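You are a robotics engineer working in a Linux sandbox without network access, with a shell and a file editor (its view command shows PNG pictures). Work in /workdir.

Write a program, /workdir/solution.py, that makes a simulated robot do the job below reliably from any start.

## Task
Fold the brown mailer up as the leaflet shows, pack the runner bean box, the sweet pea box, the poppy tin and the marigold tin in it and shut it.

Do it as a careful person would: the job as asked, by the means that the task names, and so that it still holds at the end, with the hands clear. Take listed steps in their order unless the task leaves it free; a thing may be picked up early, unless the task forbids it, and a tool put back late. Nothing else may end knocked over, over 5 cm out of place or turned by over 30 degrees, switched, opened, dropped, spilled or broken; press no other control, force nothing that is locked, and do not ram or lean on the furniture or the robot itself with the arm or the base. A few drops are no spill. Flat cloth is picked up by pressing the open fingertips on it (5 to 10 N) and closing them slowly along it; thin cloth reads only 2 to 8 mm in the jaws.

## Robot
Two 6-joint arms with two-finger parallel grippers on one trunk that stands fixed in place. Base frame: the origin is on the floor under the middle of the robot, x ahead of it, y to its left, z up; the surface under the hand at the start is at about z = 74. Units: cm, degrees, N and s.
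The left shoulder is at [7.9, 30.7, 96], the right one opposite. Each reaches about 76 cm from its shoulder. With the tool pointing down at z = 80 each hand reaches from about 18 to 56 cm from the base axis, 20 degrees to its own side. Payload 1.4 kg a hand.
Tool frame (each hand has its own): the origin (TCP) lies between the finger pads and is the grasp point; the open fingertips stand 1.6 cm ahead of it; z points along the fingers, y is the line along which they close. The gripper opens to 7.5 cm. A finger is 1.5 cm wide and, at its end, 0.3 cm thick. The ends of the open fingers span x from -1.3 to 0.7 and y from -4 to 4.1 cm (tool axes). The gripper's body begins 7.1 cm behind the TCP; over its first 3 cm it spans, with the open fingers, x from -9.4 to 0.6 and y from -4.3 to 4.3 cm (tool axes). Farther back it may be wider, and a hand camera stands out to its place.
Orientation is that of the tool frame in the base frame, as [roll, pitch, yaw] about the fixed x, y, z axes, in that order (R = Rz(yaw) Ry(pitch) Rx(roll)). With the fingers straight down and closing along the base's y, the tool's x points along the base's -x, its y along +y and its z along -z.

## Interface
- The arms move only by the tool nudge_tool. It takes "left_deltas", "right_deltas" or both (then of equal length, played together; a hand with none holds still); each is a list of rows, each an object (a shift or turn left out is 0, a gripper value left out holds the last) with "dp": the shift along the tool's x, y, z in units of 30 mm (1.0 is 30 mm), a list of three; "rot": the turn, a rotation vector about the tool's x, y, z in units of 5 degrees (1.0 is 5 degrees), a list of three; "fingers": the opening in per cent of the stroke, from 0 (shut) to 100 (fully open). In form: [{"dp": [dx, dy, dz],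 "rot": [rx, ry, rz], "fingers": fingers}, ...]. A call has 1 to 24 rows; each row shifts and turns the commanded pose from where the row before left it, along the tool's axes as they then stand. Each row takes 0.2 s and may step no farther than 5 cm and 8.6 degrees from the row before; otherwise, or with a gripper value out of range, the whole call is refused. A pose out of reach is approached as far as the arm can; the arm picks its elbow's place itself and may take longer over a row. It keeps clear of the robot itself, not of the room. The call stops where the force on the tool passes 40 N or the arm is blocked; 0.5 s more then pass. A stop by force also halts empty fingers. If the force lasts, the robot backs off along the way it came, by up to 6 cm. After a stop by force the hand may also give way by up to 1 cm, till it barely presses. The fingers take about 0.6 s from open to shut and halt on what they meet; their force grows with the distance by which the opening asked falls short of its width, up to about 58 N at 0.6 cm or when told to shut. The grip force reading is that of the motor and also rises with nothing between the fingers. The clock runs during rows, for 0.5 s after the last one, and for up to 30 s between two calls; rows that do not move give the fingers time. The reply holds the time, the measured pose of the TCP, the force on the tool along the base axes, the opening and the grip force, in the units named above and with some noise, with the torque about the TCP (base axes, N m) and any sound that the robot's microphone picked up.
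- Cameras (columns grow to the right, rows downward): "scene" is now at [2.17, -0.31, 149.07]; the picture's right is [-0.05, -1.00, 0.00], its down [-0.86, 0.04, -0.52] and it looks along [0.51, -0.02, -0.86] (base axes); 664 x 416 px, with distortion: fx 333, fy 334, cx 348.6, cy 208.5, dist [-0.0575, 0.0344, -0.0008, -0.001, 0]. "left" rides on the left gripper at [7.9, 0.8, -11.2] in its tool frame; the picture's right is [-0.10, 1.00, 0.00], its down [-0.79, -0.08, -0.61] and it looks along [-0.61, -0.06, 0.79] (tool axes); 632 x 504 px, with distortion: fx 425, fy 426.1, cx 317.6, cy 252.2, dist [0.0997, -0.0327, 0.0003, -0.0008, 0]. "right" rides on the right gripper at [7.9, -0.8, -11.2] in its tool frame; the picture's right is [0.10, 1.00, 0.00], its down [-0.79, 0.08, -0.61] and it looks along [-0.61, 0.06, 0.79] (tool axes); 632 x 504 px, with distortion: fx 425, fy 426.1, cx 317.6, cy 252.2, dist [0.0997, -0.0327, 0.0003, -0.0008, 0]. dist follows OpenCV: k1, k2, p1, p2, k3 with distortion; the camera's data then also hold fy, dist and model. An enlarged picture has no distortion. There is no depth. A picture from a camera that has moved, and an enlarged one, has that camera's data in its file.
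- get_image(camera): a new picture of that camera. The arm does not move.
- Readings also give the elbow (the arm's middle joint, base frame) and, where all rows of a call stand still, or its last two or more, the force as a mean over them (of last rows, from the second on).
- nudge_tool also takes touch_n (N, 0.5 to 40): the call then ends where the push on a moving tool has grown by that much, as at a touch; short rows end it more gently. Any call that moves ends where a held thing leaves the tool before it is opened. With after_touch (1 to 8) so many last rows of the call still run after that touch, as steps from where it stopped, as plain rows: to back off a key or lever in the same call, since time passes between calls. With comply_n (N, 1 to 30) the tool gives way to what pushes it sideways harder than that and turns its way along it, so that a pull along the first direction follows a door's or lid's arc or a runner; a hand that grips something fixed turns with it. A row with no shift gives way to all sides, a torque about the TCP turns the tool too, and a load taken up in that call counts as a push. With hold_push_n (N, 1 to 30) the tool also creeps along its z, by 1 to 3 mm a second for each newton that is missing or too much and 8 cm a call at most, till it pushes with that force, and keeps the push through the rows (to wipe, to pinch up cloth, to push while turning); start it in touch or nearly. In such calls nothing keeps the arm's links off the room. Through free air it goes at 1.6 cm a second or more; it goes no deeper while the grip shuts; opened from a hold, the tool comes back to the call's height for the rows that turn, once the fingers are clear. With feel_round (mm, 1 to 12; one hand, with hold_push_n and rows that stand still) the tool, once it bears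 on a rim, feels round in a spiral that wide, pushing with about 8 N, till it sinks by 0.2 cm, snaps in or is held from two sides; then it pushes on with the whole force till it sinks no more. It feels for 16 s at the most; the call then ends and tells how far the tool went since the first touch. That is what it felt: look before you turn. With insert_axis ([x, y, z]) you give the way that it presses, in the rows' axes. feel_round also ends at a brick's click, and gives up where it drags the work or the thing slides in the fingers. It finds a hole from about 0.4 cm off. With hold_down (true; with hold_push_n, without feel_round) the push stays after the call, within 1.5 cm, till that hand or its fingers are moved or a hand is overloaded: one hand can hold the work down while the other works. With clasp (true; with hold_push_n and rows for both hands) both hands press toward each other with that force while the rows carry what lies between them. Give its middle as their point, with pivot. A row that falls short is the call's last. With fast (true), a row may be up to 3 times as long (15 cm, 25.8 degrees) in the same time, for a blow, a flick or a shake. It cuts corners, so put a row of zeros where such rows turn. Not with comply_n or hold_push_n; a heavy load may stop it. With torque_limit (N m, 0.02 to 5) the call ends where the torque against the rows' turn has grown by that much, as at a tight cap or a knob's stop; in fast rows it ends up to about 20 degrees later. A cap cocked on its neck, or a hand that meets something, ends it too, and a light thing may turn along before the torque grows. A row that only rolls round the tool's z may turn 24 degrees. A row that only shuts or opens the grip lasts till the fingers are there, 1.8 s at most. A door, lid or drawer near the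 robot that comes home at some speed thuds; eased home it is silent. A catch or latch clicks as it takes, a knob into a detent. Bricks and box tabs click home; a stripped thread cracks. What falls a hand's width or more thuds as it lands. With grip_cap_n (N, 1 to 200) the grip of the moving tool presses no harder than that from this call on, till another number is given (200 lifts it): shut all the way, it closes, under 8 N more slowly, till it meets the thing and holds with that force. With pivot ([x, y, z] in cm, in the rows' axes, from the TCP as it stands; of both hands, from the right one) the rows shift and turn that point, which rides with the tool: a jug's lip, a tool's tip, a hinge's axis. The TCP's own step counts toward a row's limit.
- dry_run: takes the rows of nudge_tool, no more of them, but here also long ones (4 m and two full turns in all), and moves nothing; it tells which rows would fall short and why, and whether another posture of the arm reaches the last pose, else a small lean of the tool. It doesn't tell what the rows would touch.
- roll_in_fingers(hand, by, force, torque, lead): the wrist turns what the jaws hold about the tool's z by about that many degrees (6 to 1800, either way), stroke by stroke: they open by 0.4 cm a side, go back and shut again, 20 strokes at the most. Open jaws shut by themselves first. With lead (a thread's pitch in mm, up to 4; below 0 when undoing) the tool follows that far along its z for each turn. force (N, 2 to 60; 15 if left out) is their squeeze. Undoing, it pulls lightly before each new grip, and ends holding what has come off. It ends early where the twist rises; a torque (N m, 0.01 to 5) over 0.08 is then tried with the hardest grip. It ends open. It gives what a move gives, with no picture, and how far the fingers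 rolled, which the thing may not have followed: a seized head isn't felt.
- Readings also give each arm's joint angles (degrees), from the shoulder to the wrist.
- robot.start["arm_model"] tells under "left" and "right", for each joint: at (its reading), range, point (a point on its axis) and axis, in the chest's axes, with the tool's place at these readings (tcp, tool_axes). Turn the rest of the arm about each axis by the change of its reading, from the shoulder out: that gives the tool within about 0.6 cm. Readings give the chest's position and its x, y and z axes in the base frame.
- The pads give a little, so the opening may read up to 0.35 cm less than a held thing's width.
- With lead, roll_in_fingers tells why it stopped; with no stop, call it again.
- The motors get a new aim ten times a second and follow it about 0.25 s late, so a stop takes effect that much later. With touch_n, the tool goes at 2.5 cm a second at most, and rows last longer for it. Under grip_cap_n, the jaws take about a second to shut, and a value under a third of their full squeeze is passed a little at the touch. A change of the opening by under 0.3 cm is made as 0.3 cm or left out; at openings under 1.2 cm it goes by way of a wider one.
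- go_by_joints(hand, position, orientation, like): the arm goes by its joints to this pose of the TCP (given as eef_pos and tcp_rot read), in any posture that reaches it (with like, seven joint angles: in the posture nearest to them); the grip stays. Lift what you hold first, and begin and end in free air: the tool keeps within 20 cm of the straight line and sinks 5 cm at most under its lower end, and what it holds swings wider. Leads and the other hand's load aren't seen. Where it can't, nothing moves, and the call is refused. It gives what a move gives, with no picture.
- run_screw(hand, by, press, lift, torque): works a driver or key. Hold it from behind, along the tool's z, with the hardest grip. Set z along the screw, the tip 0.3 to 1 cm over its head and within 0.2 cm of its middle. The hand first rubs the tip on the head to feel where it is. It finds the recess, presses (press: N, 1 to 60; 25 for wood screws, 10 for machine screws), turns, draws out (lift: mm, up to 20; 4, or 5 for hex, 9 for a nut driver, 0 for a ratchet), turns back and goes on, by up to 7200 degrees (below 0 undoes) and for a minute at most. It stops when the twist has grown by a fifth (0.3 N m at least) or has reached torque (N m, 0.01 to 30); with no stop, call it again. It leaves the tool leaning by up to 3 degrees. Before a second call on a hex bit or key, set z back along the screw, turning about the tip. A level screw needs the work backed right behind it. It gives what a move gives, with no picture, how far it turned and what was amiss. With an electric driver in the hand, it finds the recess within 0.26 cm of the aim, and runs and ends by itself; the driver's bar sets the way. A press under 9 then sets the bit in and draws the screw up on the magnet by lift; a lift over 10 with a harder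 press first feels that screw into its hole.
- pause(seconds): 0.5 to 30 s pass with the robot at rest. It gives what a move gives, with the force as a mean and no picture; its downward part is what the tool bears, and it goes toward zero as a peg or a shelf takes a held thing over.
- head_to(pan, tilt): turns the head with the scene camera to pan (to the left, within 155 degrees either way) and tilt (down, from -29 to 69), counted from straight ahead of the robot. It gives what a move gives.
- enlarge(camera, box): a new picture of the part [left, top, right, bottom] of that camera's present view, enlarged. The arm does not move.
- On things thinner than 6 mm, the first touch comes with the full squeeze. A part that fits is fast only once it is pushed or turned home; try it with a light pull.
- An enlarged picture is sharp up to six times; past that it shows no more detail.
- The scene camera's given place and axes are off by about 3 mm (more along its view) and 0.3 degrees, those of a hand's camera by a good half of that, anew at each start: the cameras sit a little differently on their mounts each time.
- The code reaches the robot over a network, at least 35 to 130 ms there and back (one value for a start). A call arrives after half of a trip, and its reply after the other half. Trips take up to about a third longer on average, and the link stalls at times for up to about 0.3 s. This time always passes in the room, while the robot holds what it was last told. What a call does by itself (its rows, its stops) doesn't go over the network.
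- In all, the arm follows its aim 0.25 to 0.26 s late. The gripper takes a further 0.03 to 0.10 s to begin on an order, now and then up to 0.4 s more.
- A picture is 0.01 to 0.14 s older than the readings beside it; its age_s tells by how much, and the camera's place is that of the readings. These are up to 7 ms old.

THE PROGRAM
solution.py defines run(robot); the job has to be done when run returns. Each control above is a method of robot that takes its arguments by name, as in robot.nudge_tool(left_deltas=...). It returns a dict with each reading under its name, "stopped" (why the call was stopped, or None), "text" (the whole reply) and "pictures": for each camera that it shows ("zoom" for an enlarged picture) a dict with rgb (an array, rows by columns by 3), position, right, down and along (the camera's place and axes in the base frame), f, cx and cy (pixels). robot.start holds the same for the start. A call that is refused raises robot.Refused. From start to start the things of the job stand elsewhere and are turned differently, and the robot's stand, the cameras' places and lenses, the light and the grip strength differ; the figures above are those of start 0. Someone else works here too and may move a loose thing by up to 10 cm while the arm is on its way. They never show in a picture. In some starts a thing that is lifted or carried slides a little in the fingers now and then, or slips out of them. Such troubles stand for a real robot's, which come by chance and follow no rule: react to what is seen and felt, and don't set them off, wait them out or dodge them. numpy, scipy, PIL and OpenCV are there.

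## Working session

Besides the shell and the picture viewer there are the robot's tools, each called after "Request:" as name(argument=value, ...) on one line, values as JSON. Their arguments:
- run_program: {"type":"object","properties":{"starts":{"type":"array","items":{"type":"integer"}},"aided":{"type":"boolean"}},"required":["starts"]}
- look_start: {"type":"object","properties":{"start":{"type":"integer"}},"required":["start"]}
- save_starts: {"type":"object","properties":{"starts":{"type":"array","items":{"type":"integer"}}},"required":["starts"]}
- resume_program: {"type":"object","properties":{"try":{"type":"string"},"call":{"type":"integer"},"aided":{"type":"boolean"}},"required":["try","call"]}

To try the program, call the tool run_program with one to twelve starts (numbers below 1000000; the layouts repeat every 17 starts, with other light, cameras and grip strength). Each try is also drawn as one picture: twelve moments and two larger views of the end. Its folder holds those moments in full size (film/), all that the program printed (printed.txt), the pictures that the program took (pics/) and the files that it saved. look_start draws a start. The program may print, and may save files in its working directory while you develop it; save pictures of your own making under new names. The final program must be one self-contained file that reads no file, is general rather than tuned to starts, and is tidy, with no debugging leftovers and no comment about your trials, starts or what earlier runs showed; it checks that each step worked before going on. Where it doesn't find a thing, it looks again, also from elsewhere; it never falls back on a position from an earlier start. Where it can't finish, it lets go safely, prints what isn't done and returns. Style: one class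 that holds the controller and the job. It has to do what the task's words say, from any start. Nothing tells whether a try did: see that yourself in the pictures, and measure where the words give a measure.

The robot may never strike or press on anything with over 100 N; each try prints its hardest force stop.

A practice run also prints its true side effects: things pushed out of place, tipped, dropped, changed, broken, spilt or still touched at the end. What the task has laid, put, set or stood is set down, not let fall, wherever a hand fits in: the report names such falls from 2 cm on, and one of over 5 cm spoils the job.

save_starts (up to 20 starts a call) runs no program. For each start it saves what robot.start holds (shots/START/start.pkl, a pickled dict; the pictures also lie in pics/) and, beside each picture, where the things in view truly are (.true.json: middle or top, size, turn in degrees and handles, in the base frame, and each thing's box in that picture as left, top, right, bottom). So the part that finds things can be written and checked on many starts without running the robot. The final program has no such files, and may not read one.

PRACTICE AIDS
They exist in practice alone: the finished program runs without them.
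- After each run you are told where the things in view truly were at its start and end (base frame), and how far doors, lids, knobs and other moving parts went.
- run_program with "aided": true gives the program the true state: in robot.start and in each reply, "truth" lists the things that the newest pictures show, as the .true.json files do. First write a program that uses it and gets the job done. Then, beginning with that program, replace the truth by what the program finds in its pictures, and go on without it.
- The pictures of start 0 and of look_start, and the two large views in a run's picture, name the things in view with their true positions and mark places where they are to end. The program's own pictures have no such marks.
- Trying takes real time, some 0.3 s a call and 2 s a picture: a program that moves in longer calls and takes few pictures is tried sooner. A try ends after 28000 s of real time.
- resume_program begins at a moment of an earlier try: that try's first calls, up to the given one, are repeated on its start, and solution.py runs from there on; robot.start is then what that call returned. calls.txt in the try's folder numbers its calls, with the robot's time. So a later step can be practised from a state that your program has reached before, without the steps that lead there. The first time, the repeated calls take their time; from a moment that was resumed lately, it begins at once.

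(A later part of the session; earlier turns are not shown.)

Request:
run_program(starts=[102,103,104,105,106,107,108,109,110,111])

```text
start 102: the program ran to its end; ended at 1000 s after 402 calls; force stops 0; side effects: none; picture: runs/093_start102/film.png
truly, at the start (base frame, cm): brown mailer middle [55.4, -15.8, 74.1], turned 89.0 degrees; runner bean box middle [48.2, 15.4, 75.0], turned -145.0 degrees; brown mailer inside top [55.0, -15.8, 74.3], turned 89.0 degrees; sweet pea box middle [37.2, 35.2, 74.9], turned -101.0 degrees; poppy tin middle [38.3, -37.8, 74.8], turned -77.0 degrees; marigold tin middle [47.8, -45.8, 74.8], turned -144.0 degrees; brown mailer left lid wing middle [38.1, -26.5, 74.1], turned to 0.0 degrees (shut 90.0, open 0.0); brown mailer tuck flap middle [30.4, -15.3, 74.1], turned to -0.0 degrees (shut 90.0, open 0.0); brown mailer lid middle [38.5, -15.5, 74.1], turned to -0.0 degrees (shut 90.0, open 0.0); brown mailer left back ear middle [46.7, -27.9, 74.1], turned to 0.0 degrees (shut 90.0, open 0.0); brown mailer back wall middle [46.8, -15.6, 74.1], turned to -0.0 degrees (shut 90.0, open 0.0); brown mailer right lid wing middle [38.6, -4.4, 74.1], turned to 0.0 degrees (shut 90.0, open 0.0); brown mailer left outer wall middle [55.1, -28.8, 74.1], turned to -0.0 degrees (shut 90.0, open 0.0); brown mailer left wall top middle [55.1, -32.1, 74.1], turned to 0.0 degrees (shut 90.0, open 0.0); brown mailer right back ear middle [47.3, -3.4, 74.1], turned to 0.0 degrees (shut 90.0, open 0.0); brown mailer left inner wall middle [55.0, -35.2, 74.1], turned to 0.0 degrees (shut 90.0, open 0.0)
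truly, at the end (base frame, cm): brown mailer middle [41.1, -2.0, 74.1], turned -92.0 degrees; sweet pea box middle [41.0, -5.1, 75.2], turned 179.0 degrees; brown mailer right wall top middle [40.8, -11.8, 80.0], turned to 82.6 degrees (shut 90.0, open 0.0); brown mailer right front ear middle [37.6, -11.7, 76.9], turned to 89.5 degrees (shut 90.0, open 0.0); brown mailer right outer wall middle [40.8, -12.1, 77.1], turned to 89.6 degrees (shut 90.0, open 0.0); brown mailer right inner wall middle [40.8, -11.4, 77.2], turned to 96.6 degrees (shut 90.0, open 0.0); brown mailer right lid wing middle [40.9, -10.6, 77.6], turned to 99.1 degrees (shut 90.0, open 0.0); brown mailer left wall top middle [41.4, 7.7, 80.0], turned to 83.0 degrees (shut 90.0, open 0.0); brown mailer left front ear middle [38.2, 7.8, 76.9], turned to 89.5 degrees (shut 90.0, open 0.0)
truly, parts that move: brown mailer left lid wing turns from 90 (shut) to 0 (open) degrees: 0 at the start, 0 to 166.2 on the way, 97.5 at the end; brown mailer tuck flap turns from 90 (shut) to 0 (open) degrees: -0 at the start, -0 to 111 on the way, 88 at the end; brown mailer lid turns from 90 (shut) to 0 (open) degrees: -0 at the start, -6.9 to 91.5 on the way, 91.5 at the end; brown mailer left back ear turns from 90 (shut) to 0 (open) degrees: 0 at the start, -22.4 to 152.2 on the way, 89.5 at the end; brown mailer back wall turns from 90 (shut) to 0 (open) degrees: -0 at the start, -0 to 145.7 on the way, 90.9 at the end; brown mailer right lid wing turns from 90 (shut) to 0 (open) degrees: 0 at the start, 0 to 165.5 on the way, 99.1 at the end; brown mailer left outer wall turns from 90 (shut) to 0 (open) degrees: -0 at the start, -0.1 to 90.5 on the way, 89.5 at the end; brown mailer left wall top turns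 from 90 (shut) to 0 (open) degrees: 0 at the start, 0 to 98.8 on the way, 83 at the end
The mailer is folded, packed and shut.

start 103: the program ran to its end; ended at 898 s after 363 calls; force stops 0; side effects: none; picture: runs/093_start103/film.png
truly, at the start (base frame, cm): brown mailer middle [47.0, 2.0, 74.1], turned 14.0 degrees; runner bean box middle [57.6, 47.5, 75.0], turned 133.0 degrees; brown mailer inside top [46.9, 2.4, 74.3], turned 14.0 degrees; sweet pea box middle [44.0, 52.1, 74.9], turned -102.0 degrees; poppy tin middle [45.6, -21.2, 74.8], turned 118.0 degrees; marigold tin middle [64.3, -13.4, 74.8], turned -31.0 degrees; brown mailer left lid wing middle [32.2, 16.0, 74.1], turned to 0.0 degrees (shut 90.0, open 0.0); brown mailer tuck flap middle [41.1, 26.3, 74.1], turned to -0.0 degrees (shut 90.0, open 0.0); brown mailer lid middle [43.0, 18.5, 74.1], turned to -0.0 degrees (shut 90.0, open 0.0); brown mailer left back ear middle [33.1, 7.3, 74.1], turned to 0.0 degrees (shut 90.0, open 0.0); brown mailer back wall middle [45.0, 10.3, 74.1], turned to -0.0 degrees (shut 90.0, open 0.0); brown mailer right lid wing middle [53.8, 21.1, 74.1], turned to 0.0 degrees (shut 90.0, open 0.0); brown mailer left outer wall middle [34.3, -1.0, 74.1], turned to -0.0 degrees (shut 90.0, open 0.0); brown mailer left wall top middle [31.2, -1.8, 74.1], turned to -0.0 degrees (shut 90.0, open 0.0); brown mailer left inner wall middle [28.1, -2.5, 74.1], turned to -0.0 degrees (shut 90.0, open 0.0); brown mailer right back ear middle [56.9, 13.0, 74.1], turned to 0.0 degrees (shut 90.0, open 0.0)
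truly, at the end (base frame, cm): brown mailer middle [41.4, 5.9, 74.1], turned -90.0 degrees; sweet pea box middle [41.7, 2.9, 75.2], turned 178.0 degrees; brown mailer left wall top middle [41.3, 15.7, 80.0], turned to 83.4 degrees (shut 90.0, open 0.0); brown mailer left front ear middle [38.2, 15.7, 76.9], turned to 89.5 degrees (shut 90.0, open 0.0); brown mailer left outer wall middle [41.3, 16.1, 77.1], turned to 89.6 degrees (shut 90.0, open 0.0); brown mailer left inner wall middle [41.3, 15.3, 77.2], turned to 95.8 degrees (shut 90.0, open 0.0); brown mailer left lid wing middle [41.4, 14.5, 77.6], turned to 99.4 degrees (shut 90.0, open 0.0)
truly, parts that move: brown mailer left lid wing turns from 90 (shut) to 0 (open) degrees: 0 at the start, 0 to 166.4 on the way, 99.4 at the end; brown mailer tuck flap turns from 90 (shut) to 0 (open) degrees: -0 at the start, -0 to 116.3 on the way, 88.1 at the end; brown mailer lid turns from 90 (shut) to 0 (open) degrees: -0 at the start, -7 to 91.4 on the way, 91.4 at the end; brown mailer left back ear turns from 90 (shut) to 0 (open) degrees: 0 at the start, -18 to 150.8 on the way, 89.5 at the end; brown mailer back wall turns from 90 (shut) to 0 (open) degrees: -0 at the start, -0 to 144 on the way, 91 at the end; brown mailer right lid wing turns from 90 (shut) to 0 (open) degrees: 0 at the start, 0 to 166.2 on the way, 97.7 at the end; brown mailer left outer wall turns from 90 (shut) to 0 (open) degrees: -0 at the start, -0 to 90.5 on the way, 89.6 at the end; brown mailer left wall top turns from 90 (shut) to 0 (open) degrees: -0 at the start, -0 to 99 on the way, 83.4 at the end
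The mailer is folded, packed and shut.

start 104: the program ran to its end; ended at 969 s after 378 calls; force stops 0; side effects: none; picture: runs/093_start104/film.png
truly, at the start (base frame, cm): brown mailer middle [32.7, -10.1, 74.1], turned -87.0 degrees; runner bean box middle [51.4, 31.8, 75.0], turned -116.0 degrees; brown mailer inside top [33.1, -10.1, 74.3], turned -87.0 degrees; sweet pea box middle [47.2, 10.4, 74.9], turned 110.0 degrees; poppy tin middle [40.0, -43.3, 74.8], turned 119.0 degrees; marigold tin middle [48.1, -28.1, 74.8], turned 106.0 degrees; brown mailer right outer wall middle [33.4, -23.1, 74.1], turned to -0.0 degrees (shut 90.0, open 0.0); brown mailer right wall top middle [33.5, -26.3, 74.1], turned to 0.0 degrees (shut 90.0, open 0.0); brown mailer right back ear middle [41.7, -21.9, 74.1], turned to 0.0 degrees (shut 90.0, open 0.0); brown mailer right inner wall middle [33.7, -29.5, 74.1], turned to 0.0 degrees (shut 90.0, open 0.0); brown mailer right front ear middle [24.9, -22.8, 74.1], turned to -0.0 degrees (shut 90.0, open 0.0); brown mailer back wall middle [41.2, -9.7, 74.1], turned to -0.0 degrees (shut 90.0, open 0.0); brown mailer right lid wing middle [50.3, -20.3, 74.1], turned to 0.0 degrees (shut 90.0, open 0.0); brown mailer front wall middle [24.2, -10.6, 74.1], turned to 0.0 degrees (shut 90.0, open 0.0); brown mailer lid middle [49.6, -9.2, 74.1], turned to -0.0 degrees (shut 90.0, open 0.0); brown mailer left back ear middle [40.4, 2.5, 74.1], turned to 0.0 degrees (shut 90.0, open 0.0)
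truly, at the end (base frame, cm): brown mailer middle [41.0, -3.9, 74.1], turned -87.0 degrees; sweet pea box middle [40.9, -6.8, 75.2], turned -179.0 degrees; drain plate middle [34.0, 76.5, 74.9], turned -90.0 degrees; brown mailer right wall top middle [41.5, -13.7, 80.0], turned to 83.0 degrees (shut 90.0, open 0.0); brown mailer right front ear middle [38.3, -13.9, 76.9], turned to 89.5 degrees (shut 90.0, open 0.0); brown mailer right outer wall middle [41.5, -14.0, 77.1], turned to 89.6 degrees (shut 90.0, open 0.0); brown mailer right inner wall middle [41.4, -13.3, 77.2], turned to 96.2 degrees (shut 90.0, open 0.0); brown mailer right lid wing middle [41.4, -12.6, 77.6], turned to 98.0 degrees (shut 90.0, open 0.0); pressing disc middle [48.0, 77.0, 75.4], turned -90.0 degrees
truly, parts that move: brown mailer right outer wall turns from 90 (shut) to 0 (open) degrees: -0 at the start, -0 to 90.8 on the way, 89.6 at the end; brown mailer right wall top turns from 90 (shut) to 0 (open) degrees: 0 at the start, 0 to 98.3 on the way, 83 at the end; brown mailer right back ear turns from 90 (shut) to 0 (open) degrees: 0 at the start, -7.9 to 149.2 on the way, 89.5 at the end; brown mailer right inner wall turns from 90 (shut) to 0 (open) degrees: 0 at the start, 0 to 110.7 on the way, 96.2 at the end; brown mailer right front ear turns from 90 (shut) to 0 (open) degrees: -0 at the start, -15 to 164.2 on the way, 89.5 at the end; brown mailer back wall turns from 90 (shut) to 0 (open) degrees: -0 at the start, -0 to 144.5 on the way, 91.1 at the end; brown mailer right lid wing turns from 90 (shut) to 0 (open) degrees: 0 at the start, 0 to 166.3 on the way, 98 at the end; brown mailer front wall turns from 90 (shut) to 0 (open) degrees: 0 at the start, 0 to 143.6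 on the way, 89.3 at the end
The mailer is folded, packed and shut.

start 105: the program ran to its end; ended at 935 s after 384 calls; force stops 0; side effects: none; picture: runs/093_start105/film.png
truly, at the start (base frame, cm): brown mailer middle [42.8, -4.8, 74.1], turned 15.0 degrees; runner bean box middle [44.5, 31.6, 75.0], turned -125.0 degrees; brown mailer inside top [42.7, -4.4, 74.3], turned 15.0 degrees; sweet pea box middle [24.1, 35.1, 74.9], turned -125.0 degrees; poppy tin middle [36.2, -25.3, 74.8], turned 72.0 degrees; marigold tin middle [29.0, -36.9, 74.8], turned 46.0 degrees; brown mailer tuck flap middle [36.5, 19.4, 74.1], turned to -0.0 degrees (shut 90.0, open 0.0); brown mailer left front ear middle [33.1, -16.0, 74.1], turned to -0.0 degrees (shut 90.0, open 0.0); brown mailer lid middle [38.5, 11.6, 74.1], turned to -0.0 degrees (shut 90.0, open 0.0); brown mailer left outer wall middle [30.2, -8.1, 74.1], turned to -0.0 degrees (shut 90.0, open 0.0); brown mailer left lid wing middle [27.8, 8.9, 74.1], turned to 0.0 degrees (shut 90.0, open 0.0); brown mailer left wall top middle [27.1, -8.9, 74.1], turned to 0.0 degrees (shut 90.0, open 0.0); brown mailer front wall middle [45.0, -13.0, 74.1], turned to 0.0 degrees (shut 90.0, open 0.0); brown mailer left inner wall middle [24.0, -9.7, 74.1], turned to 0.0 degrees (shut 90.0, open 0.0); brown mailer right lid wing middle [49.2, 14.5, 74.1], turned to 0.0 degrees (shut 90.0, open 0.0); brown mailer back wall middle [40.6, 3.5, 74.1], turned to -0.0 degrees (shut 90.0, open 0.0)
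truly, at the end (base frame, cm): brown mailer middle [41.5, 0.9, 74.1], turned -92.0 degrees; sweet pea box middle [41.5, -2.2, 75.2], turned 178.0 degrees; brown mailer left wall top middle [41.9, 10.7, 80.0], turned to 83.6 degrees (shut 90.0, open 0.0); brown mailer left front ear middle [38.7, 10.8, 76.9], turned to 89.5 degrees (shut 90.0, open 0.0); brown mailer left outer wall middle [41.9, 11.0, 77.1], turned to 89.6 degrees (shut 90.0, open 0.0); brown mailer right wall top middle [41.2, -8.9, 80.0], turned to 82.3 degrees (shut 90.0, open 0.0); brown mailer left inner wall middle [41.8, 10.3, 77.2], turned to 95.7 degrees (shut 90.0, open 0.0); brown mailer right front ear middle [38.0, -8.7, 76.9], turned to 89.5 degrees (shut 90.0, open 0.0); brown mailer left lid wing middle [41.9, 9.6, 77.6], turned to 97.1 degrees (shut 90.0, open 0.0); brown mailer right outer wall middle [41.2, -9.2, 77.1], turned to 89.6 degrees (shut 90.0, open 0.0); brown mailer right inner wall middle [41.2, -8.5, 77.2], turned to 96.9 degrees (shut 90.0, open 0.0)
truly, parts that move: brown mailer tuck flap turns from 90 (shut) to 0 (open) degrees: -0 at the start, -0 to 116.3 on the way, 88.2 at the end; brown mailer left front ear turns from 90 (shut) to 0 (open) degrees: -0 at the start, -23.1 to 172 on the way, 89.5 at the end; brown mailer lid turns from 90 (shut) to 0 (open) degrees: -0 at the start, -6.3 to 91.3 on the way, 91.3 at the end; brown mailer left outer wall turns from 90 (shut) to 0 (open) degrees: -0 at the start, -0 to 90.5 on the way, 89.6 at the end; brown mailer left lid wing turns from 90 (shut) to 0 (open) degrees: 0 at the start, 0 to 165.7 on the way, 97.1 at the end; brown mailer left wall top turns from 90 (shut) to 0 (open) degrees: 0 at the start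, 0 to 98.8 on the way, 83.6 at the end; brown mailer front wall turns from 90 (shut) to 0 (open) degrees: 0 at the start, 0 to 146.2 on the way, 89.3 at the end; brown mailer left inner wall turns from 90 (shut) to 0 (open) degrees: 0 at the start, 0 to 102.6 on the way, 95.7 at the end
The mailer is folded, packed and shut.

start 106: the program ran to its end; ended at 193 s after 176 calls; force stops 0; side effects: none; picture: runs/093_start106/film.png
truly, at the start (base frame, cm): brown mailer middle [41.8, 10.0, 74.1], turned -134.0 degrees; runner bean box middle [48.0, 46.3, 75.0], turned -160.0 degrees; brown mailer inside top [42.1, 9.7, 74.3], turned -134.0 degrees; sweet pea box middle [28.2, 48.2, 74.9], turned -8.0 degrees; poppy tin middle [57.1, -27.7, 74.8], turned -115.0 degrees; marigold tin middle [37.2, -20.2, 74.8], turned -13.0 degrees; brown mailer left front ear middle [44.2, 24.6, 74.1], turned to -0.0 degrees (shut 90.0, open 0.0); brown mailer right inner wall middle [28.4, -4.0, 74.1], turned to 0.0 degrees (shut 90.0, open 0.0); brown mailer right wall top middle [30.6, -1.7, 74.1], turned to 0.0 degrees (shut 90.0, open 0.0); brown mailer front wall middle [35.7, 15.9, 74.1], turned to 0.0 degrees (shut 90.0, open 0.0); brown mailer right outer wall middle [32.8, 0.6, 74.1], turned to -0.0 degrees (shut 90.0, open 0.0); brown mailer right front ear middle [27.3, 7.0, 74.1], turned to -0.0 degrees (shut 90.0, open 0.0); brown mailer right back ear middle [39.4, -4.7, 74.1], turned to 0.0 degrees (shut 90.0, open 0.0); brown mailer left outer wall middle [50.8, 19.3, 74.1], turned to -0.0 degrees (shut 90.0, open 0.0); brown mailer left wall top middle [53.1, 21.7, 74.1], turned to 0.0 degrees (shut 90.0, open 0.0); brown mailer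 left inner wall middle [55.3, 24.0, 74.1], turned to 0.0 degrees (shut 90.0, open 0.0)
truly, at the end (base frame, cm): brown mailer middle [41.8, 10.0, 74.1], turned -134.0 degrees; runner bean box middle [48.0, 46.3, 75.0], turned -160.0 degrees; brown mailer inside top [42.1, 9.7, 74.3], turned -134.0 degrees; sweet pea box middle [36.0, 54.8, 74.9], turned 38.0 degrees; poppy tin middle [37.8, -42.8, 74.8], turned 157.0 degrees; marigold tin middle [51.5, -42.9, 74.8], turned -17.0 degrees; brown mailer left front ear middle [44.2, 24.6, 74.1], turned to -0.0 degrees (shut 90.0, open 0.0); brown mailer front wall middle [35.7, 15.9, 74.1], turned to 0.0 degrees (shut 90.0, open 0.0); brown mailer left wall top middle [53.1, 21.7, 74.1], turned to 0.0 degrees (shut 90.0, open 0.0); brown mailer left outer wall middle [50.8, 19.3, 74.1], turned to -0.0 degrees (shut 90.0, open 0.0); brown mailer left inner wall middle [55.3, 24.0, 74.1], turned to 0.0 degrees (shut 90.0, open 0.0)
truly, parts that move: brown mailer left front ear turns from 90 (shut) to 0 (open) degrees: -0 at the start, -0 to -0 on the way, -0 at the end; brown mailer right inner wall turns from 90 (shut) to 0 (open) degrees: 0 at the start, 0 to 0 on the way, 0 at the end; brown mailer right wall top turns from 90 (shut) to 0 (open) degrees: 0 at the start, 0 to 0 on the way, 0 at the end; brown mailer front wall turns from 90 (shut) to 0 (open) degrees: 0 at the start, 0 to 0 on the way, 0 at the end; brown mailer right outer wall turns from 90 (shut) to 0 (open) degrees: -0 at the start, -0 to -0 on the way, -0 at the end; brown mailer right front ear turns from 90 (shut) to 0 (open) degrees: -0 at the start, -0 to -0 on the way, -0 at the end; brown mailer right back ear turns from 90 (shut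) to 0 (open) degrees: 0 at the start, 0 to 0 on the way, 0 at the end; brown mailer left outer wall turns from 90 (shut) to 0 (open) degrees: -0 at the start, -0 to -0 on the way, -0 at the end
Stopped, as the packs could not be laid aside. Not done: laying the seed packs aside; raising the front and back walls; folding the ears in; locking the right side; locking the left side; packing the seeds; bending the wings and the flap in; shutting the lid.

start 107: the program ran to its end; ended at 989 s after 383 calls; force stops 0; side effects: none; picture: runs/093_start107/film.png
truly, at the start (base frame, cm): brown mailer middle [44.4, 10.1, 74.1], turned -32.0 degrees; runner bean box middle [50.3, 44.9, 75.0], turned 175.0 degrees; brown mailer inside top [44.6, 10.5, 74.3], turned -32.0 degrees; sweet pea box middle [34.1, 42.3, 74.9], turned -149.0 degrees; poppy tin middle [52.3, -28.1, 74.8], turned 91.0 degrees; marigold tin middle [51.0, -16.0, 74.8], turned 45.0 degrees; brown mailer left wall top middle [30.7, 18.9, 74.1], turned to 0.0 degrees (shut 90.0, open 0.0); brown mailer left outer wall middle [33.5, 17.1, 74.1], turned to -0.0 degrees (shut 90.0, open 0.0); brown mailer left inner wall middle [28.1, 20.6, 74.1], turned to 0.0 degrees (shut 90.0, open 0.0); brown mailer left back ear middle [38.6, 23.8, 74.1], turned to 0.0 degrees (shut 90.0, open 0.0); brown mailer left front ear middle [29.6, 9.6, 74.1], turned to -0.0 degrees (shut 90.0, open 0.0); brown mailer left lid wing middle [44.2, 30.5, 74.1], turned to 0.0 degrees (shut 90.0, open 0.0); brown mailer back wall middle [49.0, 17.4, 74.1], turned to -0.0 degrees (shut 90.0, open 0.0); brown mailer front wall middle [39.9, 3.0, 74.1], turned to 0.0 degrees (shut 90.0, open 0.0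); brown mailer lid middle [53.5, 24.4, 74.1], turned to -0.0 degrees (shut 90.0, open 0.0); brown mailer tuck flap middle [57.8, 31.2, 74.1], turned to -0.0 degrees (shut 90.0, open 0.0)
truly, at the end (base frame, cm): brown mailer middle [41.6, 3.0, 74.1], turned -87.0 degrees; sweet pea box middle [41.8, -0.1, 75.2], turned 174.0 degrees; brown mailer left wall top middle [41.1, 12.7, 80.0], turned to 82.9 degrees (shut 90.0, open 0.0); brown mailer left front ear middle [37.9, 12.5, 76.9], turned to 89.6 degrees (shut 90.0, open 0.0); brown mailer left outer wall middle [41.1, 13.1, 77.1], turned to 89.6 degrees (shut 90.0, open 0.0); brown mailer left inner wall middle [41.1, 12.3, 77.2], turned to 96.3 degrees (shut 90.0, open 0.0); brown mailer left lid wing middle [41.2, 11.5, 77.6], turned to 99.7 degrees (shut 90.0, open 0.0)
truly, parts that move: brown mailer left wall top turns from 90 (shut) to 0 (open) degrees: 0 at the start, -0.1 to 98.8 on the way, 82.9 at the end; brown mailer left outer wall turns from 90 (shut) to 0 (open) degrees: -0 at the start, -0 to 90.4 on the way, 89.6 at the end; brown mailer left inner wall turns from 90 (shut) to 0 (open) degrees: 0 at the start, -0.2 to 108.9 on the way, 96.3 at the end; brown mailer left back ear turns from 90 (shut) to 0 (open) degrees: 0 at the start, -21.5 to 150.4 on the way, 89.5 at the end; brown mailer left front ear turns from 90 (shut) to 0 (open) degrees: -0 at the start, -13.7 to 172 on the way, 89.6 at the end; brown mailer left lid wing turns from 90 (shut) to 0 (open) degrees: 0 at the start, 0 to 166.4 on the way, 99.7 at the end; brown mailer back wall turns from 90 (shut) to 0 (open) degrees: -0 at the start, -0 to 145.4 on the way, 91.1 at the end; brown mailer front wall turns from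 90 (shut) to 0 (open) degrees: 0 at the start, 0 to 142.9 on the way, 89.3 at the end
The mailer is folded, packed and shut.

start 108: the program ran to its end; ended at 942 s after 386 calls; force stops 0; side effects: none; picture: runs/093_start108/film.png
truly, at the start (base frame, cm): brown mailer middle [46.3, -3.5, 74.1], turned -104.0 degrees; runner bean box middle [61.3, 25.4, 75.0], turned -72.0 degrees; brown mailer inside top [46.7, -3.6, 74.3], turned -104.0 degrees; sweet pea box middle [38.4, 27.0, 74.9], turned -17.0 degrees; poppy tin middle [58.5, -40.3, 74.8], turned -125.0 degrees; marigold tin middle [50.7, -28.8, 74.8], turned -82.0 degrees; brown mailer right inner wall middle [41.6, -22.3, 74.1], turned to 0.0 degrees (shut 90.0, open 0.0); brown mailer right wall top middle [42.4, -19.2, 74.1], turned to 0.0 degrees (shut 90.0, open 0.0); brown mailer right outer wall middle [43.2, -16.1, 74.1], turned to -0.0 degrees (shut 90.0, open 0.0); brown mailer right front ear middle [35.2, -13.3, 74.1], turned to -0.0 degrees (shut 90.0, open 0.0); brown mailer left front ear middle [41.1, 10.4, 74.1], turned to -0.0 degrees (shut 90.0, open 0.0); brown mailer front wall middle [38.1, -1.4, 74.1], turned to 0.0 degrees (shut 90.0, open 0.0); brown mailer right back ear middle [51.5, -17.4, 74.1], turned to 0.0 degrees (shut 90.0, open 0.0); brown mailer left outer wall middle [49.5, 9.1, 74.1], turned to -0.0 degrees (shut 90.0, open 0.0); brown mailer left wall top middle [50.3, 12.3, 74.1], turned to 0.0 degrees (shut 90.0, open 0.0); brown mailer left inner wall middle [51.1, 15.4, 74.1], turned to 0.0 degrees (shut 90.0, open 0.0)
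truly, at the end (base frame, cm): brown mailer middle [41.2, -0.9, 74.1], turned -87.0 degrees; sweet pea box middle [41.6, -3.7, 75.2], turned 1.0 degrees; brown mailer right wall top middle [41.7, -10.7, 80.0], turned to 82.9 degrees (shut 90.0, open 0.0); brown mailer right front ear middle [38.5, -10.8, 77.0], turned to 89.5 degrees (shut 90.0, open 0.0); brown mailer right outer wall middle [41.7, -11.0, 77.1], turned to 89.6 degrees (shut 90.0, open 0.0); brown mailer right inner wall middle [41.7, -10.3, 77.2], turned to 96.4 degrees (shut 90.0, open 0.0); brown mailer left wall top middle [40.6, 8.8, 80.0], turned to 82.3 degrees (shut 90.0, open 0.0); brown mailer right lid wing middle [41.7, -9.6, 77.6], turned to 97.4 degrees (shut 90.0, open 0.0); brown mailer left front ear middle [37.4, 8.7, 77.0], turned to 89.5 degrees (shut 90.0, open 0.0); brown mailer left outer wall middle [40.6, 9.2, 77.1], turned to 89.6 degrees (shut 90.0, open 0.0)
truly, parts that move: brown mailer right inner wall turns from 90 (shut) to 0 (open) degrees: 0 at the start, 0 to 111.2 on the way, 96.4 at the end; brown mailer right wall top turns from 90 (shut) to 0 (open) degrees: 0 at the start, 0 to 97.6 on the way, 82.9 at the end; brown mailer right outer wall turns from 90 (shut) to 0 (open) degrees: -0 at the start, -0.1 to 90.9 on the way, 89.6 at the end; brown mailer right front ear turns from 90 (shut) to 0 (open) degrees: -0 at the start, -14.1 to 165.2 on the way, 89.5 at the end; brown mailer left front ear turns from 90 (shut) to 0 (open) degrees: -0 at the start, -12.4 to 171.8 on the way, 89.5 at the end; brown mailer front wall turns from 90 (shut) to 0 (open) degrees: 0 at the start, 0 to 143.1 on the way, 89.2 at the end; brown mailer right back ear turns from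 90 (shut) to 0 (open) degrees: 0 at the start, -18.4 to 147.9 on the way, 89.5 at the end; brown mailer left outer wall turns from 90 (shut) to 0 (open) degrees: -0 at the start, -0 to 90.5 on the way, 89.6 at the end
The mailer is folded, packed and shut.

start 109: the program ran to its end; ended at 917 s after 373 calls; force stops 0; side effects: none; picture: runs/093_start109/film.png
truly, at the start (base frame, cm): brown mailer middle [46.2, -4.8, 74.1], turned -161.0 degrees; runner bean box middle [40.8, 14.5, 75.0], turned 20.0 degrees; brown mailer inside top [46.3, -5.2, 74.3], turned -161.0 degrees; sweet pea box middle [44.5, 27.7, 74.9], turned 178.0 degrees; poppy tin middle [39.0, -46.4, 74.8], turned 137.0 degrees; marigold tin middle [35.0, -33.7, 74.8], turned -121.0 degrees; brown mailer right lid wing middle [41.2, -24.5, 74.1], turned to 0.0 degrees (shut 90.0, open 0.0); brown mailer right back ear middle [37.3, -16.7, 74.1], turned to 0.0 degrees (shut 90.0, open 0.0); brown mailer right front ear middle [31.9, -0.8, 74.1], turned to -0.0 degrees (shut 90.0, open 0.0); brown mailer right inner wall middle [27.8, -11.1, 74.1], turned to 0.0 degrees (shut 90.0, open 0.0); brown mailer right wall top middle [30.8, -10.1, 74.1], turned to 0.0 degrees (shut 90.0, open 0.0); brown mailer right outer wall middle [33.9, -9.0, 74.1], turned to -0.0 degrees (shut 90.0, open 0.0); brown mailer lid middle [51.6, -20.9, 74.1], turned to -0.0 degrees (shut 90.0, open 0.0); brown mailer tuck flap middle [54.2, -28.5, 74.1], turned to -0.0 degrees (shut 90.0, open 0.0); brown mailer back wall middle [48.9, -12.9, 74.1], turned to -0.0 degrees (shut 90.0, open 0.0); brown mailer front wall middle [43.4, 3.2, 74.1], turned to 0.0 degrees (shut 90.0, open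 0.0)
truly, at the end (base frame, cm): brown mailer middle [41.2, -4.4, 74.1], turned -90.0 degrees; sweet pea box middle [41.6, -7.6, 75.2], turned 178.0 degrees; brown mailer right wall top middle [41.2, -14.2, 80.0], turned to 82.6 degrees (shut 90.0, open 0.0); brown mailer right front ear middle [38.0, -14.2, 76.9], turned to 89.5 degrees (shut 90.0, open 0.0); brown mailer right outer wall middle [41.2, -14.5, 77.1], turned to 89.6 degrees (shut 90.0, open 0.0); drain plate middle [39.0, 76.5, 74.9], turned -90.0 degrees; brown mailer right inner wall middle [41.2, -13.8, 77.2], turned to 96.7 degrees (shut 90.0, open 0.0); brown mailer right lid wing middle [41.3, -13.0, 77.6], turned to 99.7 degrees (shut 90.0, open 0.0)
truly, parts that move: brown mailer right lid wing turns from 90 (shut) to 0 (open) degrees: 0 at the start, 0 to 166.5 on the way, 99.7 at the end; brown mailer right back ear turns from 90 (shut) to 0 (open) degrees: 0 at the start, -16.5 to 152.4 on the way, 89.5 at the end; brown mailer right front ear turns from 90 (shut) to 0 (open) degrees: -0 at the start, -14.7 to 164.8 on the way, 89.5 at the end; brown mailer right inner wall turns from 90 (shut) to 0 (open) degrees: 0 at the start, 0 to 109.3 on the way, 96.7 at the end; brown mailer right wall top turns from 90 (shut) to 0 (open) degrees: 0 at the start, -0.6 to 93.9 on the way, 82.6 at the end; brown mailer right outer wall turns from 90 (shut) to 0 (open) degrees: -0 at the start, -0 to 90.7 on the way, 89.6 at the end; brown mailer lid turns from 90 (shut) to 0 (open) degrees: -0 at the start, -7.4 to 91.5 on the way, 91.5 at the end; brown mailer tuck flap turns from 90 (shut) to 0 (open) degrees: -0 at the start, -0 to 116.2 on the way, 88 at the end
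The mailer is folded, packed and shut.

start 110: the program ran to its end; ended at 912 s after 362 calls; force stops 0; side effects: none; picture: runs/093_start110/film.png
truly, at the start (base frame, cm): brown mailer middle [39.4, -6.9, 74.1], turned -82.0 degrees; runner bean box middle [50.6, 17.7, 75.0], turned -42.0 degrees; brown mailer inside top [39.8, -6.8, 74.3], turned -82.0 degrees; sweet pea box middle [30.8, 37.5, 74.9], turned 104.0 degrees; poppy tin middle [44.0, -43.9, 74.8], turned 118.0 degrees; brown mailer right inner wall middle [42.0, -26.1, 74.1], turned to 0.0 degrees (shut 90.0, open 0.0); brown mailer right wall top middle [41.6, -22.9, 74.1], turned to 0.0 degrees (shut 90.0, open 0.0); brown mailer right front ear middle [32.7, -20.1, 74.1], turned to -0.0 degrees (shut 90.0, open 0.0); brown mailer right outer wall middle [41.2, -19.7, 74.1], turned to -0.0 degrees (shut 90.0, open 0.0); brown mailer right back ear middle [49.4, -17.8, 74.1], turned to 0.0 degrees (shut 90.0, open 0.0); brown mailer left front ear middle [29.4, 4.1, 74.1], turned to -0.0 degrees (shut 90.0, open 0.0); brown mailer left wall top middle [37.2, 9.2, 74.1], turned to 0.0 degrees (shut 90.0, open 0.0); brown mailer left outer wall middle [37.7, 6.0, 74.1], turned to -0.0 degrees (shut 90.0, open 0.0); brown mailer left inner wall middle [36.8, 12.4, 74.1], turned to 0.0 degrees (shut 90.0, open 0.0); brown mailer front wall middle [31.0, -8.0, 74.1], turned to 0.0 degrees (shut 90.0, open 0.0); brown mailer back wall middle [47.9, -5.7, 74.1], turned to -0.0 degrees (shut 90.0, open 0.0)
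truly, at the end (base frame, cm): brown mailer middle [41.5, -1.2, 74.1], turned -88.0 degrees; sweet pea box middle [41.7, -4.1, 75.2], turned -1.0 degrees; brown mailer right wall top middle [41.8, -10.9, 80.0], turned to 82.4 degrees (shut 90.0, open 0.0); brown mailer right front ear middle [38.6, -11.0, 77.0], turned to 89.5 degrees (shut 90.0, open 0.0); brown mailer right outer wall middle [41.8, -11.3, 77.1], turned to 89.6 degrees (shut 90.0, open 0.0); brown mailer right inner wall middle [41.8, -10.6, 77.2], turned to 96.8 degrees (shut 90.0, open 0.0); brown mailer right lid wing middle [41.8, -9.9, 77.6], turned to 97.4 degrees (shut 90.0, open 0.0); drain plate middle [39.0, 81.5, 74.9], turned -90.0 degrees; brown mailer left wall top middle [41.2, 8.6, 80.0], turned to 82.6 degrees (shut 90.0, open 0.0); brown mailer left front ear middle [38.0, 8.5, 77.0], turned to 89.6 degrees (shut 90.0, open 0.0)
truly, parts that move: brown mailer right inner wall turns from 90 (shut) to 0 (open) degrees: 0 at the start, 0 to 111.2 on the way, 96.8 at the end; brown mailer right wall top turns from 90 (shut) to 0 (open) degrees: 0 at the start, 0 to 97.7 on the way, 82.4 at the end; brown mailer right front ear turns from 90 (shut) to 0 (open) degrees: -0 at the start, -16.5 to 168.6 on the way, 89.5 at the end; brown mailer right outer wall turns from 90 (shut) to 0 (open) degrees: -0 at the start, -0.1 to 90.8 on the way, 89.6 at the end; brown mailer right back ear turns from 90 (shut) to 0 (open) degrees: 0 at the start, -7.2 to 150.6 on the way, 89.5 at the end; brown mailer left front ear turns from 90 (shut) to 0 (open) degrees: -0 at the start, -18.2 to 172 on the way, 89.6 at the end; brown mailer left wall top turns from 90 (shut) to 0 (open) degrees: 0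 at the start, -3.3 to 98.6 on the way, 82.6 at the end; brown mailer left outer wall turns from 90 (shut) to 0 (open) degrees: -0 at the start, -0 to 90.5 on the way, 89.6 at the end
The mailer is folded, packed and shut.

start 111: the program ran to its end; ended at 166 s after 147 calls; force stops 0; side effects: none; picture: runs/093_start111/film.png
truly, at the start (base frame, cm): brown mailer middle [31.3, -0.2, 74.1], turned -99.0 degrees; runner bean box middle [32.8, 36.5, 75.0], turned 43.0 degrees; brown mailer inside top [31.7, -0.3, 74.3], turned -99.0 degrees; sweet pea box middle [48.8, 18.0, 74.9], turned -130.0 degrees; poppy tin middle [40.0, -32.6, 74.8], turned -169.0 degrees; marigold tin middle [39.7, -22.1, 74.8], turned -69.0 degrees; brown mailer left inner wall middle [34.5, 18.9, 74.1], turned to 0.0 degrees (shut 90.0, open 0.0); brown mailer left wall top middle [34.0, 15.8, 74.1], turned to 0.0 degrees (shut 90.0, open 0.0); brown mailer left outer wall middle [33.4, 12.6, 74.1], turned to -0.0 degrees (shut 90.0, open 0.0); brown mailer left back ear middle [41.6, 10.4, 74.1], turned to 0.0 degrees (shut 90.0, open 0.0); brown mailer left front ear middle [25.0, 13.2, 74.1], turned to -0.0 degrees (shut 90.0, open 0.0); brown mailer right outer wall middle [29.1, -13.1, 74.1], turned to -0.0 degrees (shut 90.0, open 0.0); brown mailer right front ear middle [21.0, -10.9, 74.1], turned to -0.0 degrees (shut 90.0, open 0.0); brown mailer left lid wing middle [49.9, 7.9, 74.1], turned to 0.0 degrees (shut 90.0, open 0.0); brown mailer right wall top middle [28.6, -16.3, 74.1], turned to 0.0 degrees (shut 90.0, open 0.0); brown mailer front wall middle [22.9, 1.2, 74.1], turned to 0.0 degrees (shut 90.0, open 0.0)
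truly, at the end (base frame, cm): brown mailer middle [31.3, -0.2, 74.1], turned -99.0 degrees; runner bean box middle [32.8, 36.5, 75.0], turned 43.0 degrees; brown mailer inside top [31.7, -0.3, 74.3], turned -99.0 degrees; sweet pea box middle [48.8, 18.0, 74.9], turned -130.0 degrees; poppy tin middle [40.0, -32.6, 74.8], turned -169.0 degrees; marigold tin middle [39.7, -22.1, 74.8], turned -69.0 degrees; brown mailer right inner wall middle [28.1, -19.4, 74.1], turned to 0.0 degrees (shut 90.0, open 0.0); brown mailer left inner wall middle [34.5, 18.9, 74.1], turned to 0.0 degrees (shut 90.0, open 0.0); brown mailer right wall top middle [28.6, -16.3, 74.1], turned to 0.0 degrees (shut 90.0, open 0.0); brown mailer left wall top middle [34.0, 15.8, 74.1], turned to 0.0 degrees (shut 90.0, open 0.0); brown mailer right outer wall middle [29.1, -13.1, 74.1], turned to -0.0 degrees (shut 90.0, open 0.0); brown mailer left front ear middle [25.0, 13.2, 74.1], turned to -0.0 degrees (shut 90.0, open 0.0); brown mailer right back ear middle [37.6, -13.7, 74.1], turned to 0.0 degrees (shut 90.0, open 0.0); brown mailer left outer wall middle [33.4, 12.6, 74.1], turned to -0.0 degrees (shut 90.0, open 0.0); brown mailer right front ear middle [21.0, -10.9, 74.1], turned to -0.0 degrees (shut 90.0, open 0.0); drain plate middle [34.0, 81.5, 74.9], turned -90.0 degrees
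truly, parts that move: brown mailer left inner wall turns from 90 (shut) to 0 (open) degrees: 0 at the start, 0 to 0 on the way, 0 at the end; brown mailer left wall top turns from 90 (shut) to 0 (open) degrees: 0 at the start, 0 to 0 on the way, 0 at the end; brown mailer left outer wall turns from 90 (shut) to 0 (open) degrees: -0 at the start, -0 to -0 on the way, -0 at the end; brown mailer left back ear turns from 90 (shut) to 0 (open) degrees: 0 at the start, 0 to 0 on the way, 0 at the end; brown mailer left front ear turns from 90 (shut) to 0 (open) degrees: -0 at the start, -0 to -0 on the way, -0 at the end; brown mailer right outer wall turns from 90 (shut) to 0 (open) degrees: -0 at the start, -0 to -0 on the way, -0 at the end; brown mailer right front ear turns from 90 (shut) to 0 (open) degrees: -0 at the start, -0 to -0 on the way, -0 at the end; brown mailer left lid wing turns from 90 (shut) to 0 (open) degrees: 0 at the start, 0 to 0 on the way, 0 at the end
Stopped, as the packs could not be laid aside. Not done: laying the seed packs aside; raising the front and back walls; folding the ears in; locking the right side; locking the left side; packing the seeds; bending the wings and the flap in; shutting the lid.
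```

```bash
cd /workdir; ls runs/093_start111 runs/093_start111/pics | head -120 | tr '\n' ' '; echo; sed -n 45,75p runs/093_start111/calls.txt | cut -c1-200; echo; sed -n 60,100p runs/093_start106/calls.txt | cut -c1-160
```

```text
runs/093_start111: calls.txt film film.png pics printed.txt solution.py  runs/093_start111/pics: 000_left.json 000_left.png 000_right.json 000_right.png 000_scene.json 000_scene.png 005_scene.json 005_scene.png 006_scene.json 006_scene.png 007_zoom.json 007_zoom.png 009_left.json 009_left.png 012_left.json 012_left.png 014_left.json 014_left.png 016_left.json 016_left.png 019_left.json 019_left.png 021_left.json 021_left.png 023_left.json 023_left.png 026_left.json 026_left.png 028_scene.json 028_scene.png 029_zoom.json 029_zoom.png 031_right.json 031_right.png 034_right.json 034_right.png 036_right.json 036_right.png 039_right.json 039_right.png 041_right.json 041_right.png 044_right.json 044_right.png 046_right.json 046_right.png 049_right.json 049_right.png 051_scene.json 051_scene.png 052_zoom.json 052_zoom.png 053_zoom.json 053_zoom.png 054_zoom.json 054_zoom.png 055_zoom.json 055_zoom.png 056_zoom.json 056_zoom.png 057_zoom.json 057_zoom.png 058_zoom.json 058_zoom.png 059_zoom.json 059_zoom.png 060_zoom.json 060_zoom.png 061_zoom.json 061_zoom.png 064_left.json 064_left.png 068_zoom.json 068_zoom.png 069_zoom.json 069_zoom.png 071_zoom.json 071_zoom.png 073_left.json 073_left.png 078_zoom.json 078_zoom.png 079_zoom.json 079_zoom.png 080_zoom.json 080_zoom.png 083_left.json 083_left.png 087_zoom.json 087_zoom.png 089_zoom.json 089_zoom.png 090_zoom.json 090_zoom.png 092_left.json 092_left.png 097_zoom.json 097_zoom.png 098_zoom.json 098_zoom.png 099_zoom.json 099_zoom.png 102_left.json 102_left.png 106_zoom.json 106_zoom.png 107_zoom.json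 107_zoom.png 109_zoom.json 109_zoom.png 111_left.json 
45 55.1 s enlarge
46 55.4 s enlarge
47 55.6 s enlarge
48 55.8 s enlarge
49 56.0 s enlarge
50 56.1 s enlarge
51 56.3 s enlarge
52 56.4 s enlarge
53 56.6 s enlarge
54 59.8 s nudge_tool
55 59.9 s get_image
56 61.0 s nudge_tool
57 62.2 s nudge_tool
58 64.6 s nudge_tool
59 64.7 s enlarge
60 65.0 s enlarge
61 65.2 s enlarge
62 68.7 s nudge_tool
63 68.8 s get_image
64 69.9 s nudge_tool
65 71.1 s nudge_tool
66 73.5 s nudge_tool
67 73.6 s enlarge
68 73.9 s enlarge
69 74.2 s enlarge
70 77.6 s nudge_tool
71 77.7 s get_image
72 78.8 s nudge_tool
73 80.0 s nudge_tool
74 82.5 s nudge_tool
75 82.6 s enlarge

60 66.4 s enlarge
61 66.6 s enlarge
62 66.8 s enlarge
63 69.0 s nudge_tool
64 69.1 s get_image
65 70.2 s nudge_tool
66 71.4 s nudge_tool
67 72.8 s nudge_tool
68 72.9 s enlarge
69 73.1 s enlarge
70 73.4 s enlarge
71 73.6 s enlarge
72 75.7 s nudge_tool
73 75.8 s get_image
74 76.9 s nudge_tool
75 78.1 s nudge_tool
76 79.4 s nudge_tool
77 79.5 s enlarge
78 79.8 s enlarge
79 80.0 s enlarge
80 80.2 s enlarge
81 82.3 s nudge_tool
82 82.4 s get_image
83 83.5 s nudge_tool
84 84.7 s nudge_tool
85 86.0 s nudge_tool
86 86.1 s enlarge
87 86.3 s enlarge
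88 86.6 s enlarge
89 86.8 s enlarge
90 88.9 s nudge_tool
91 89.0 s get_image
92 90.0 s nudge_tool
93 91.3 s nudge_tool
94 92.5 s nudge_tool
95 92.6 s enlarge
96 92.9 s enlarge
97 93.2 s enlarge
98 93.4 s enlarge
99 95.5 s nudge_tool
100 95.6 s get_image
```

```bash
cd /workdir; ls runs/093_start106/pics | grep -E "(left|right).png" | tr '\n' ' '; python3 - <<'E'
import cv2,numpy as np,glob
a=[cv2.imread(f) for f in ['runs/093_start111/pics/064_left.png','runs/093_start111/pics/073_left.png']]
fs=sorted(f for f in glob.glob('runs/093_start106/pics/*.png') if ('left' in f or 'right' in f) and int(f.split('/')[-1][:3])>60)
b=[cv2.imread(f) for f in (fs[0],fs[-1])]
cv2.imwrite('pics/a.png',np.vstack([np.hstack(a),np.hstack(b)])); print(fs[0],fs[-1])
E
```

```text
000_left.png 000_right.png 009_left.png 012_left.png 014_left.png 017_left.png 019_left.png 022_left.png 024_left.png 026_left.png 032_right.png 035_right.png 037_right.png 039_right.png 042_right.png 044_right.png 046_right.png 049_right.png 064_left.png 075_left.png 085_left.png 095_left.png 105_left.png 115_left.png 125_left.png 135_left.png 145_left.png 155_left.png 173_right.png 191_right.png runs/093_start106/pics/064_left.png runs/093_start106/pics/191_right.png
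```

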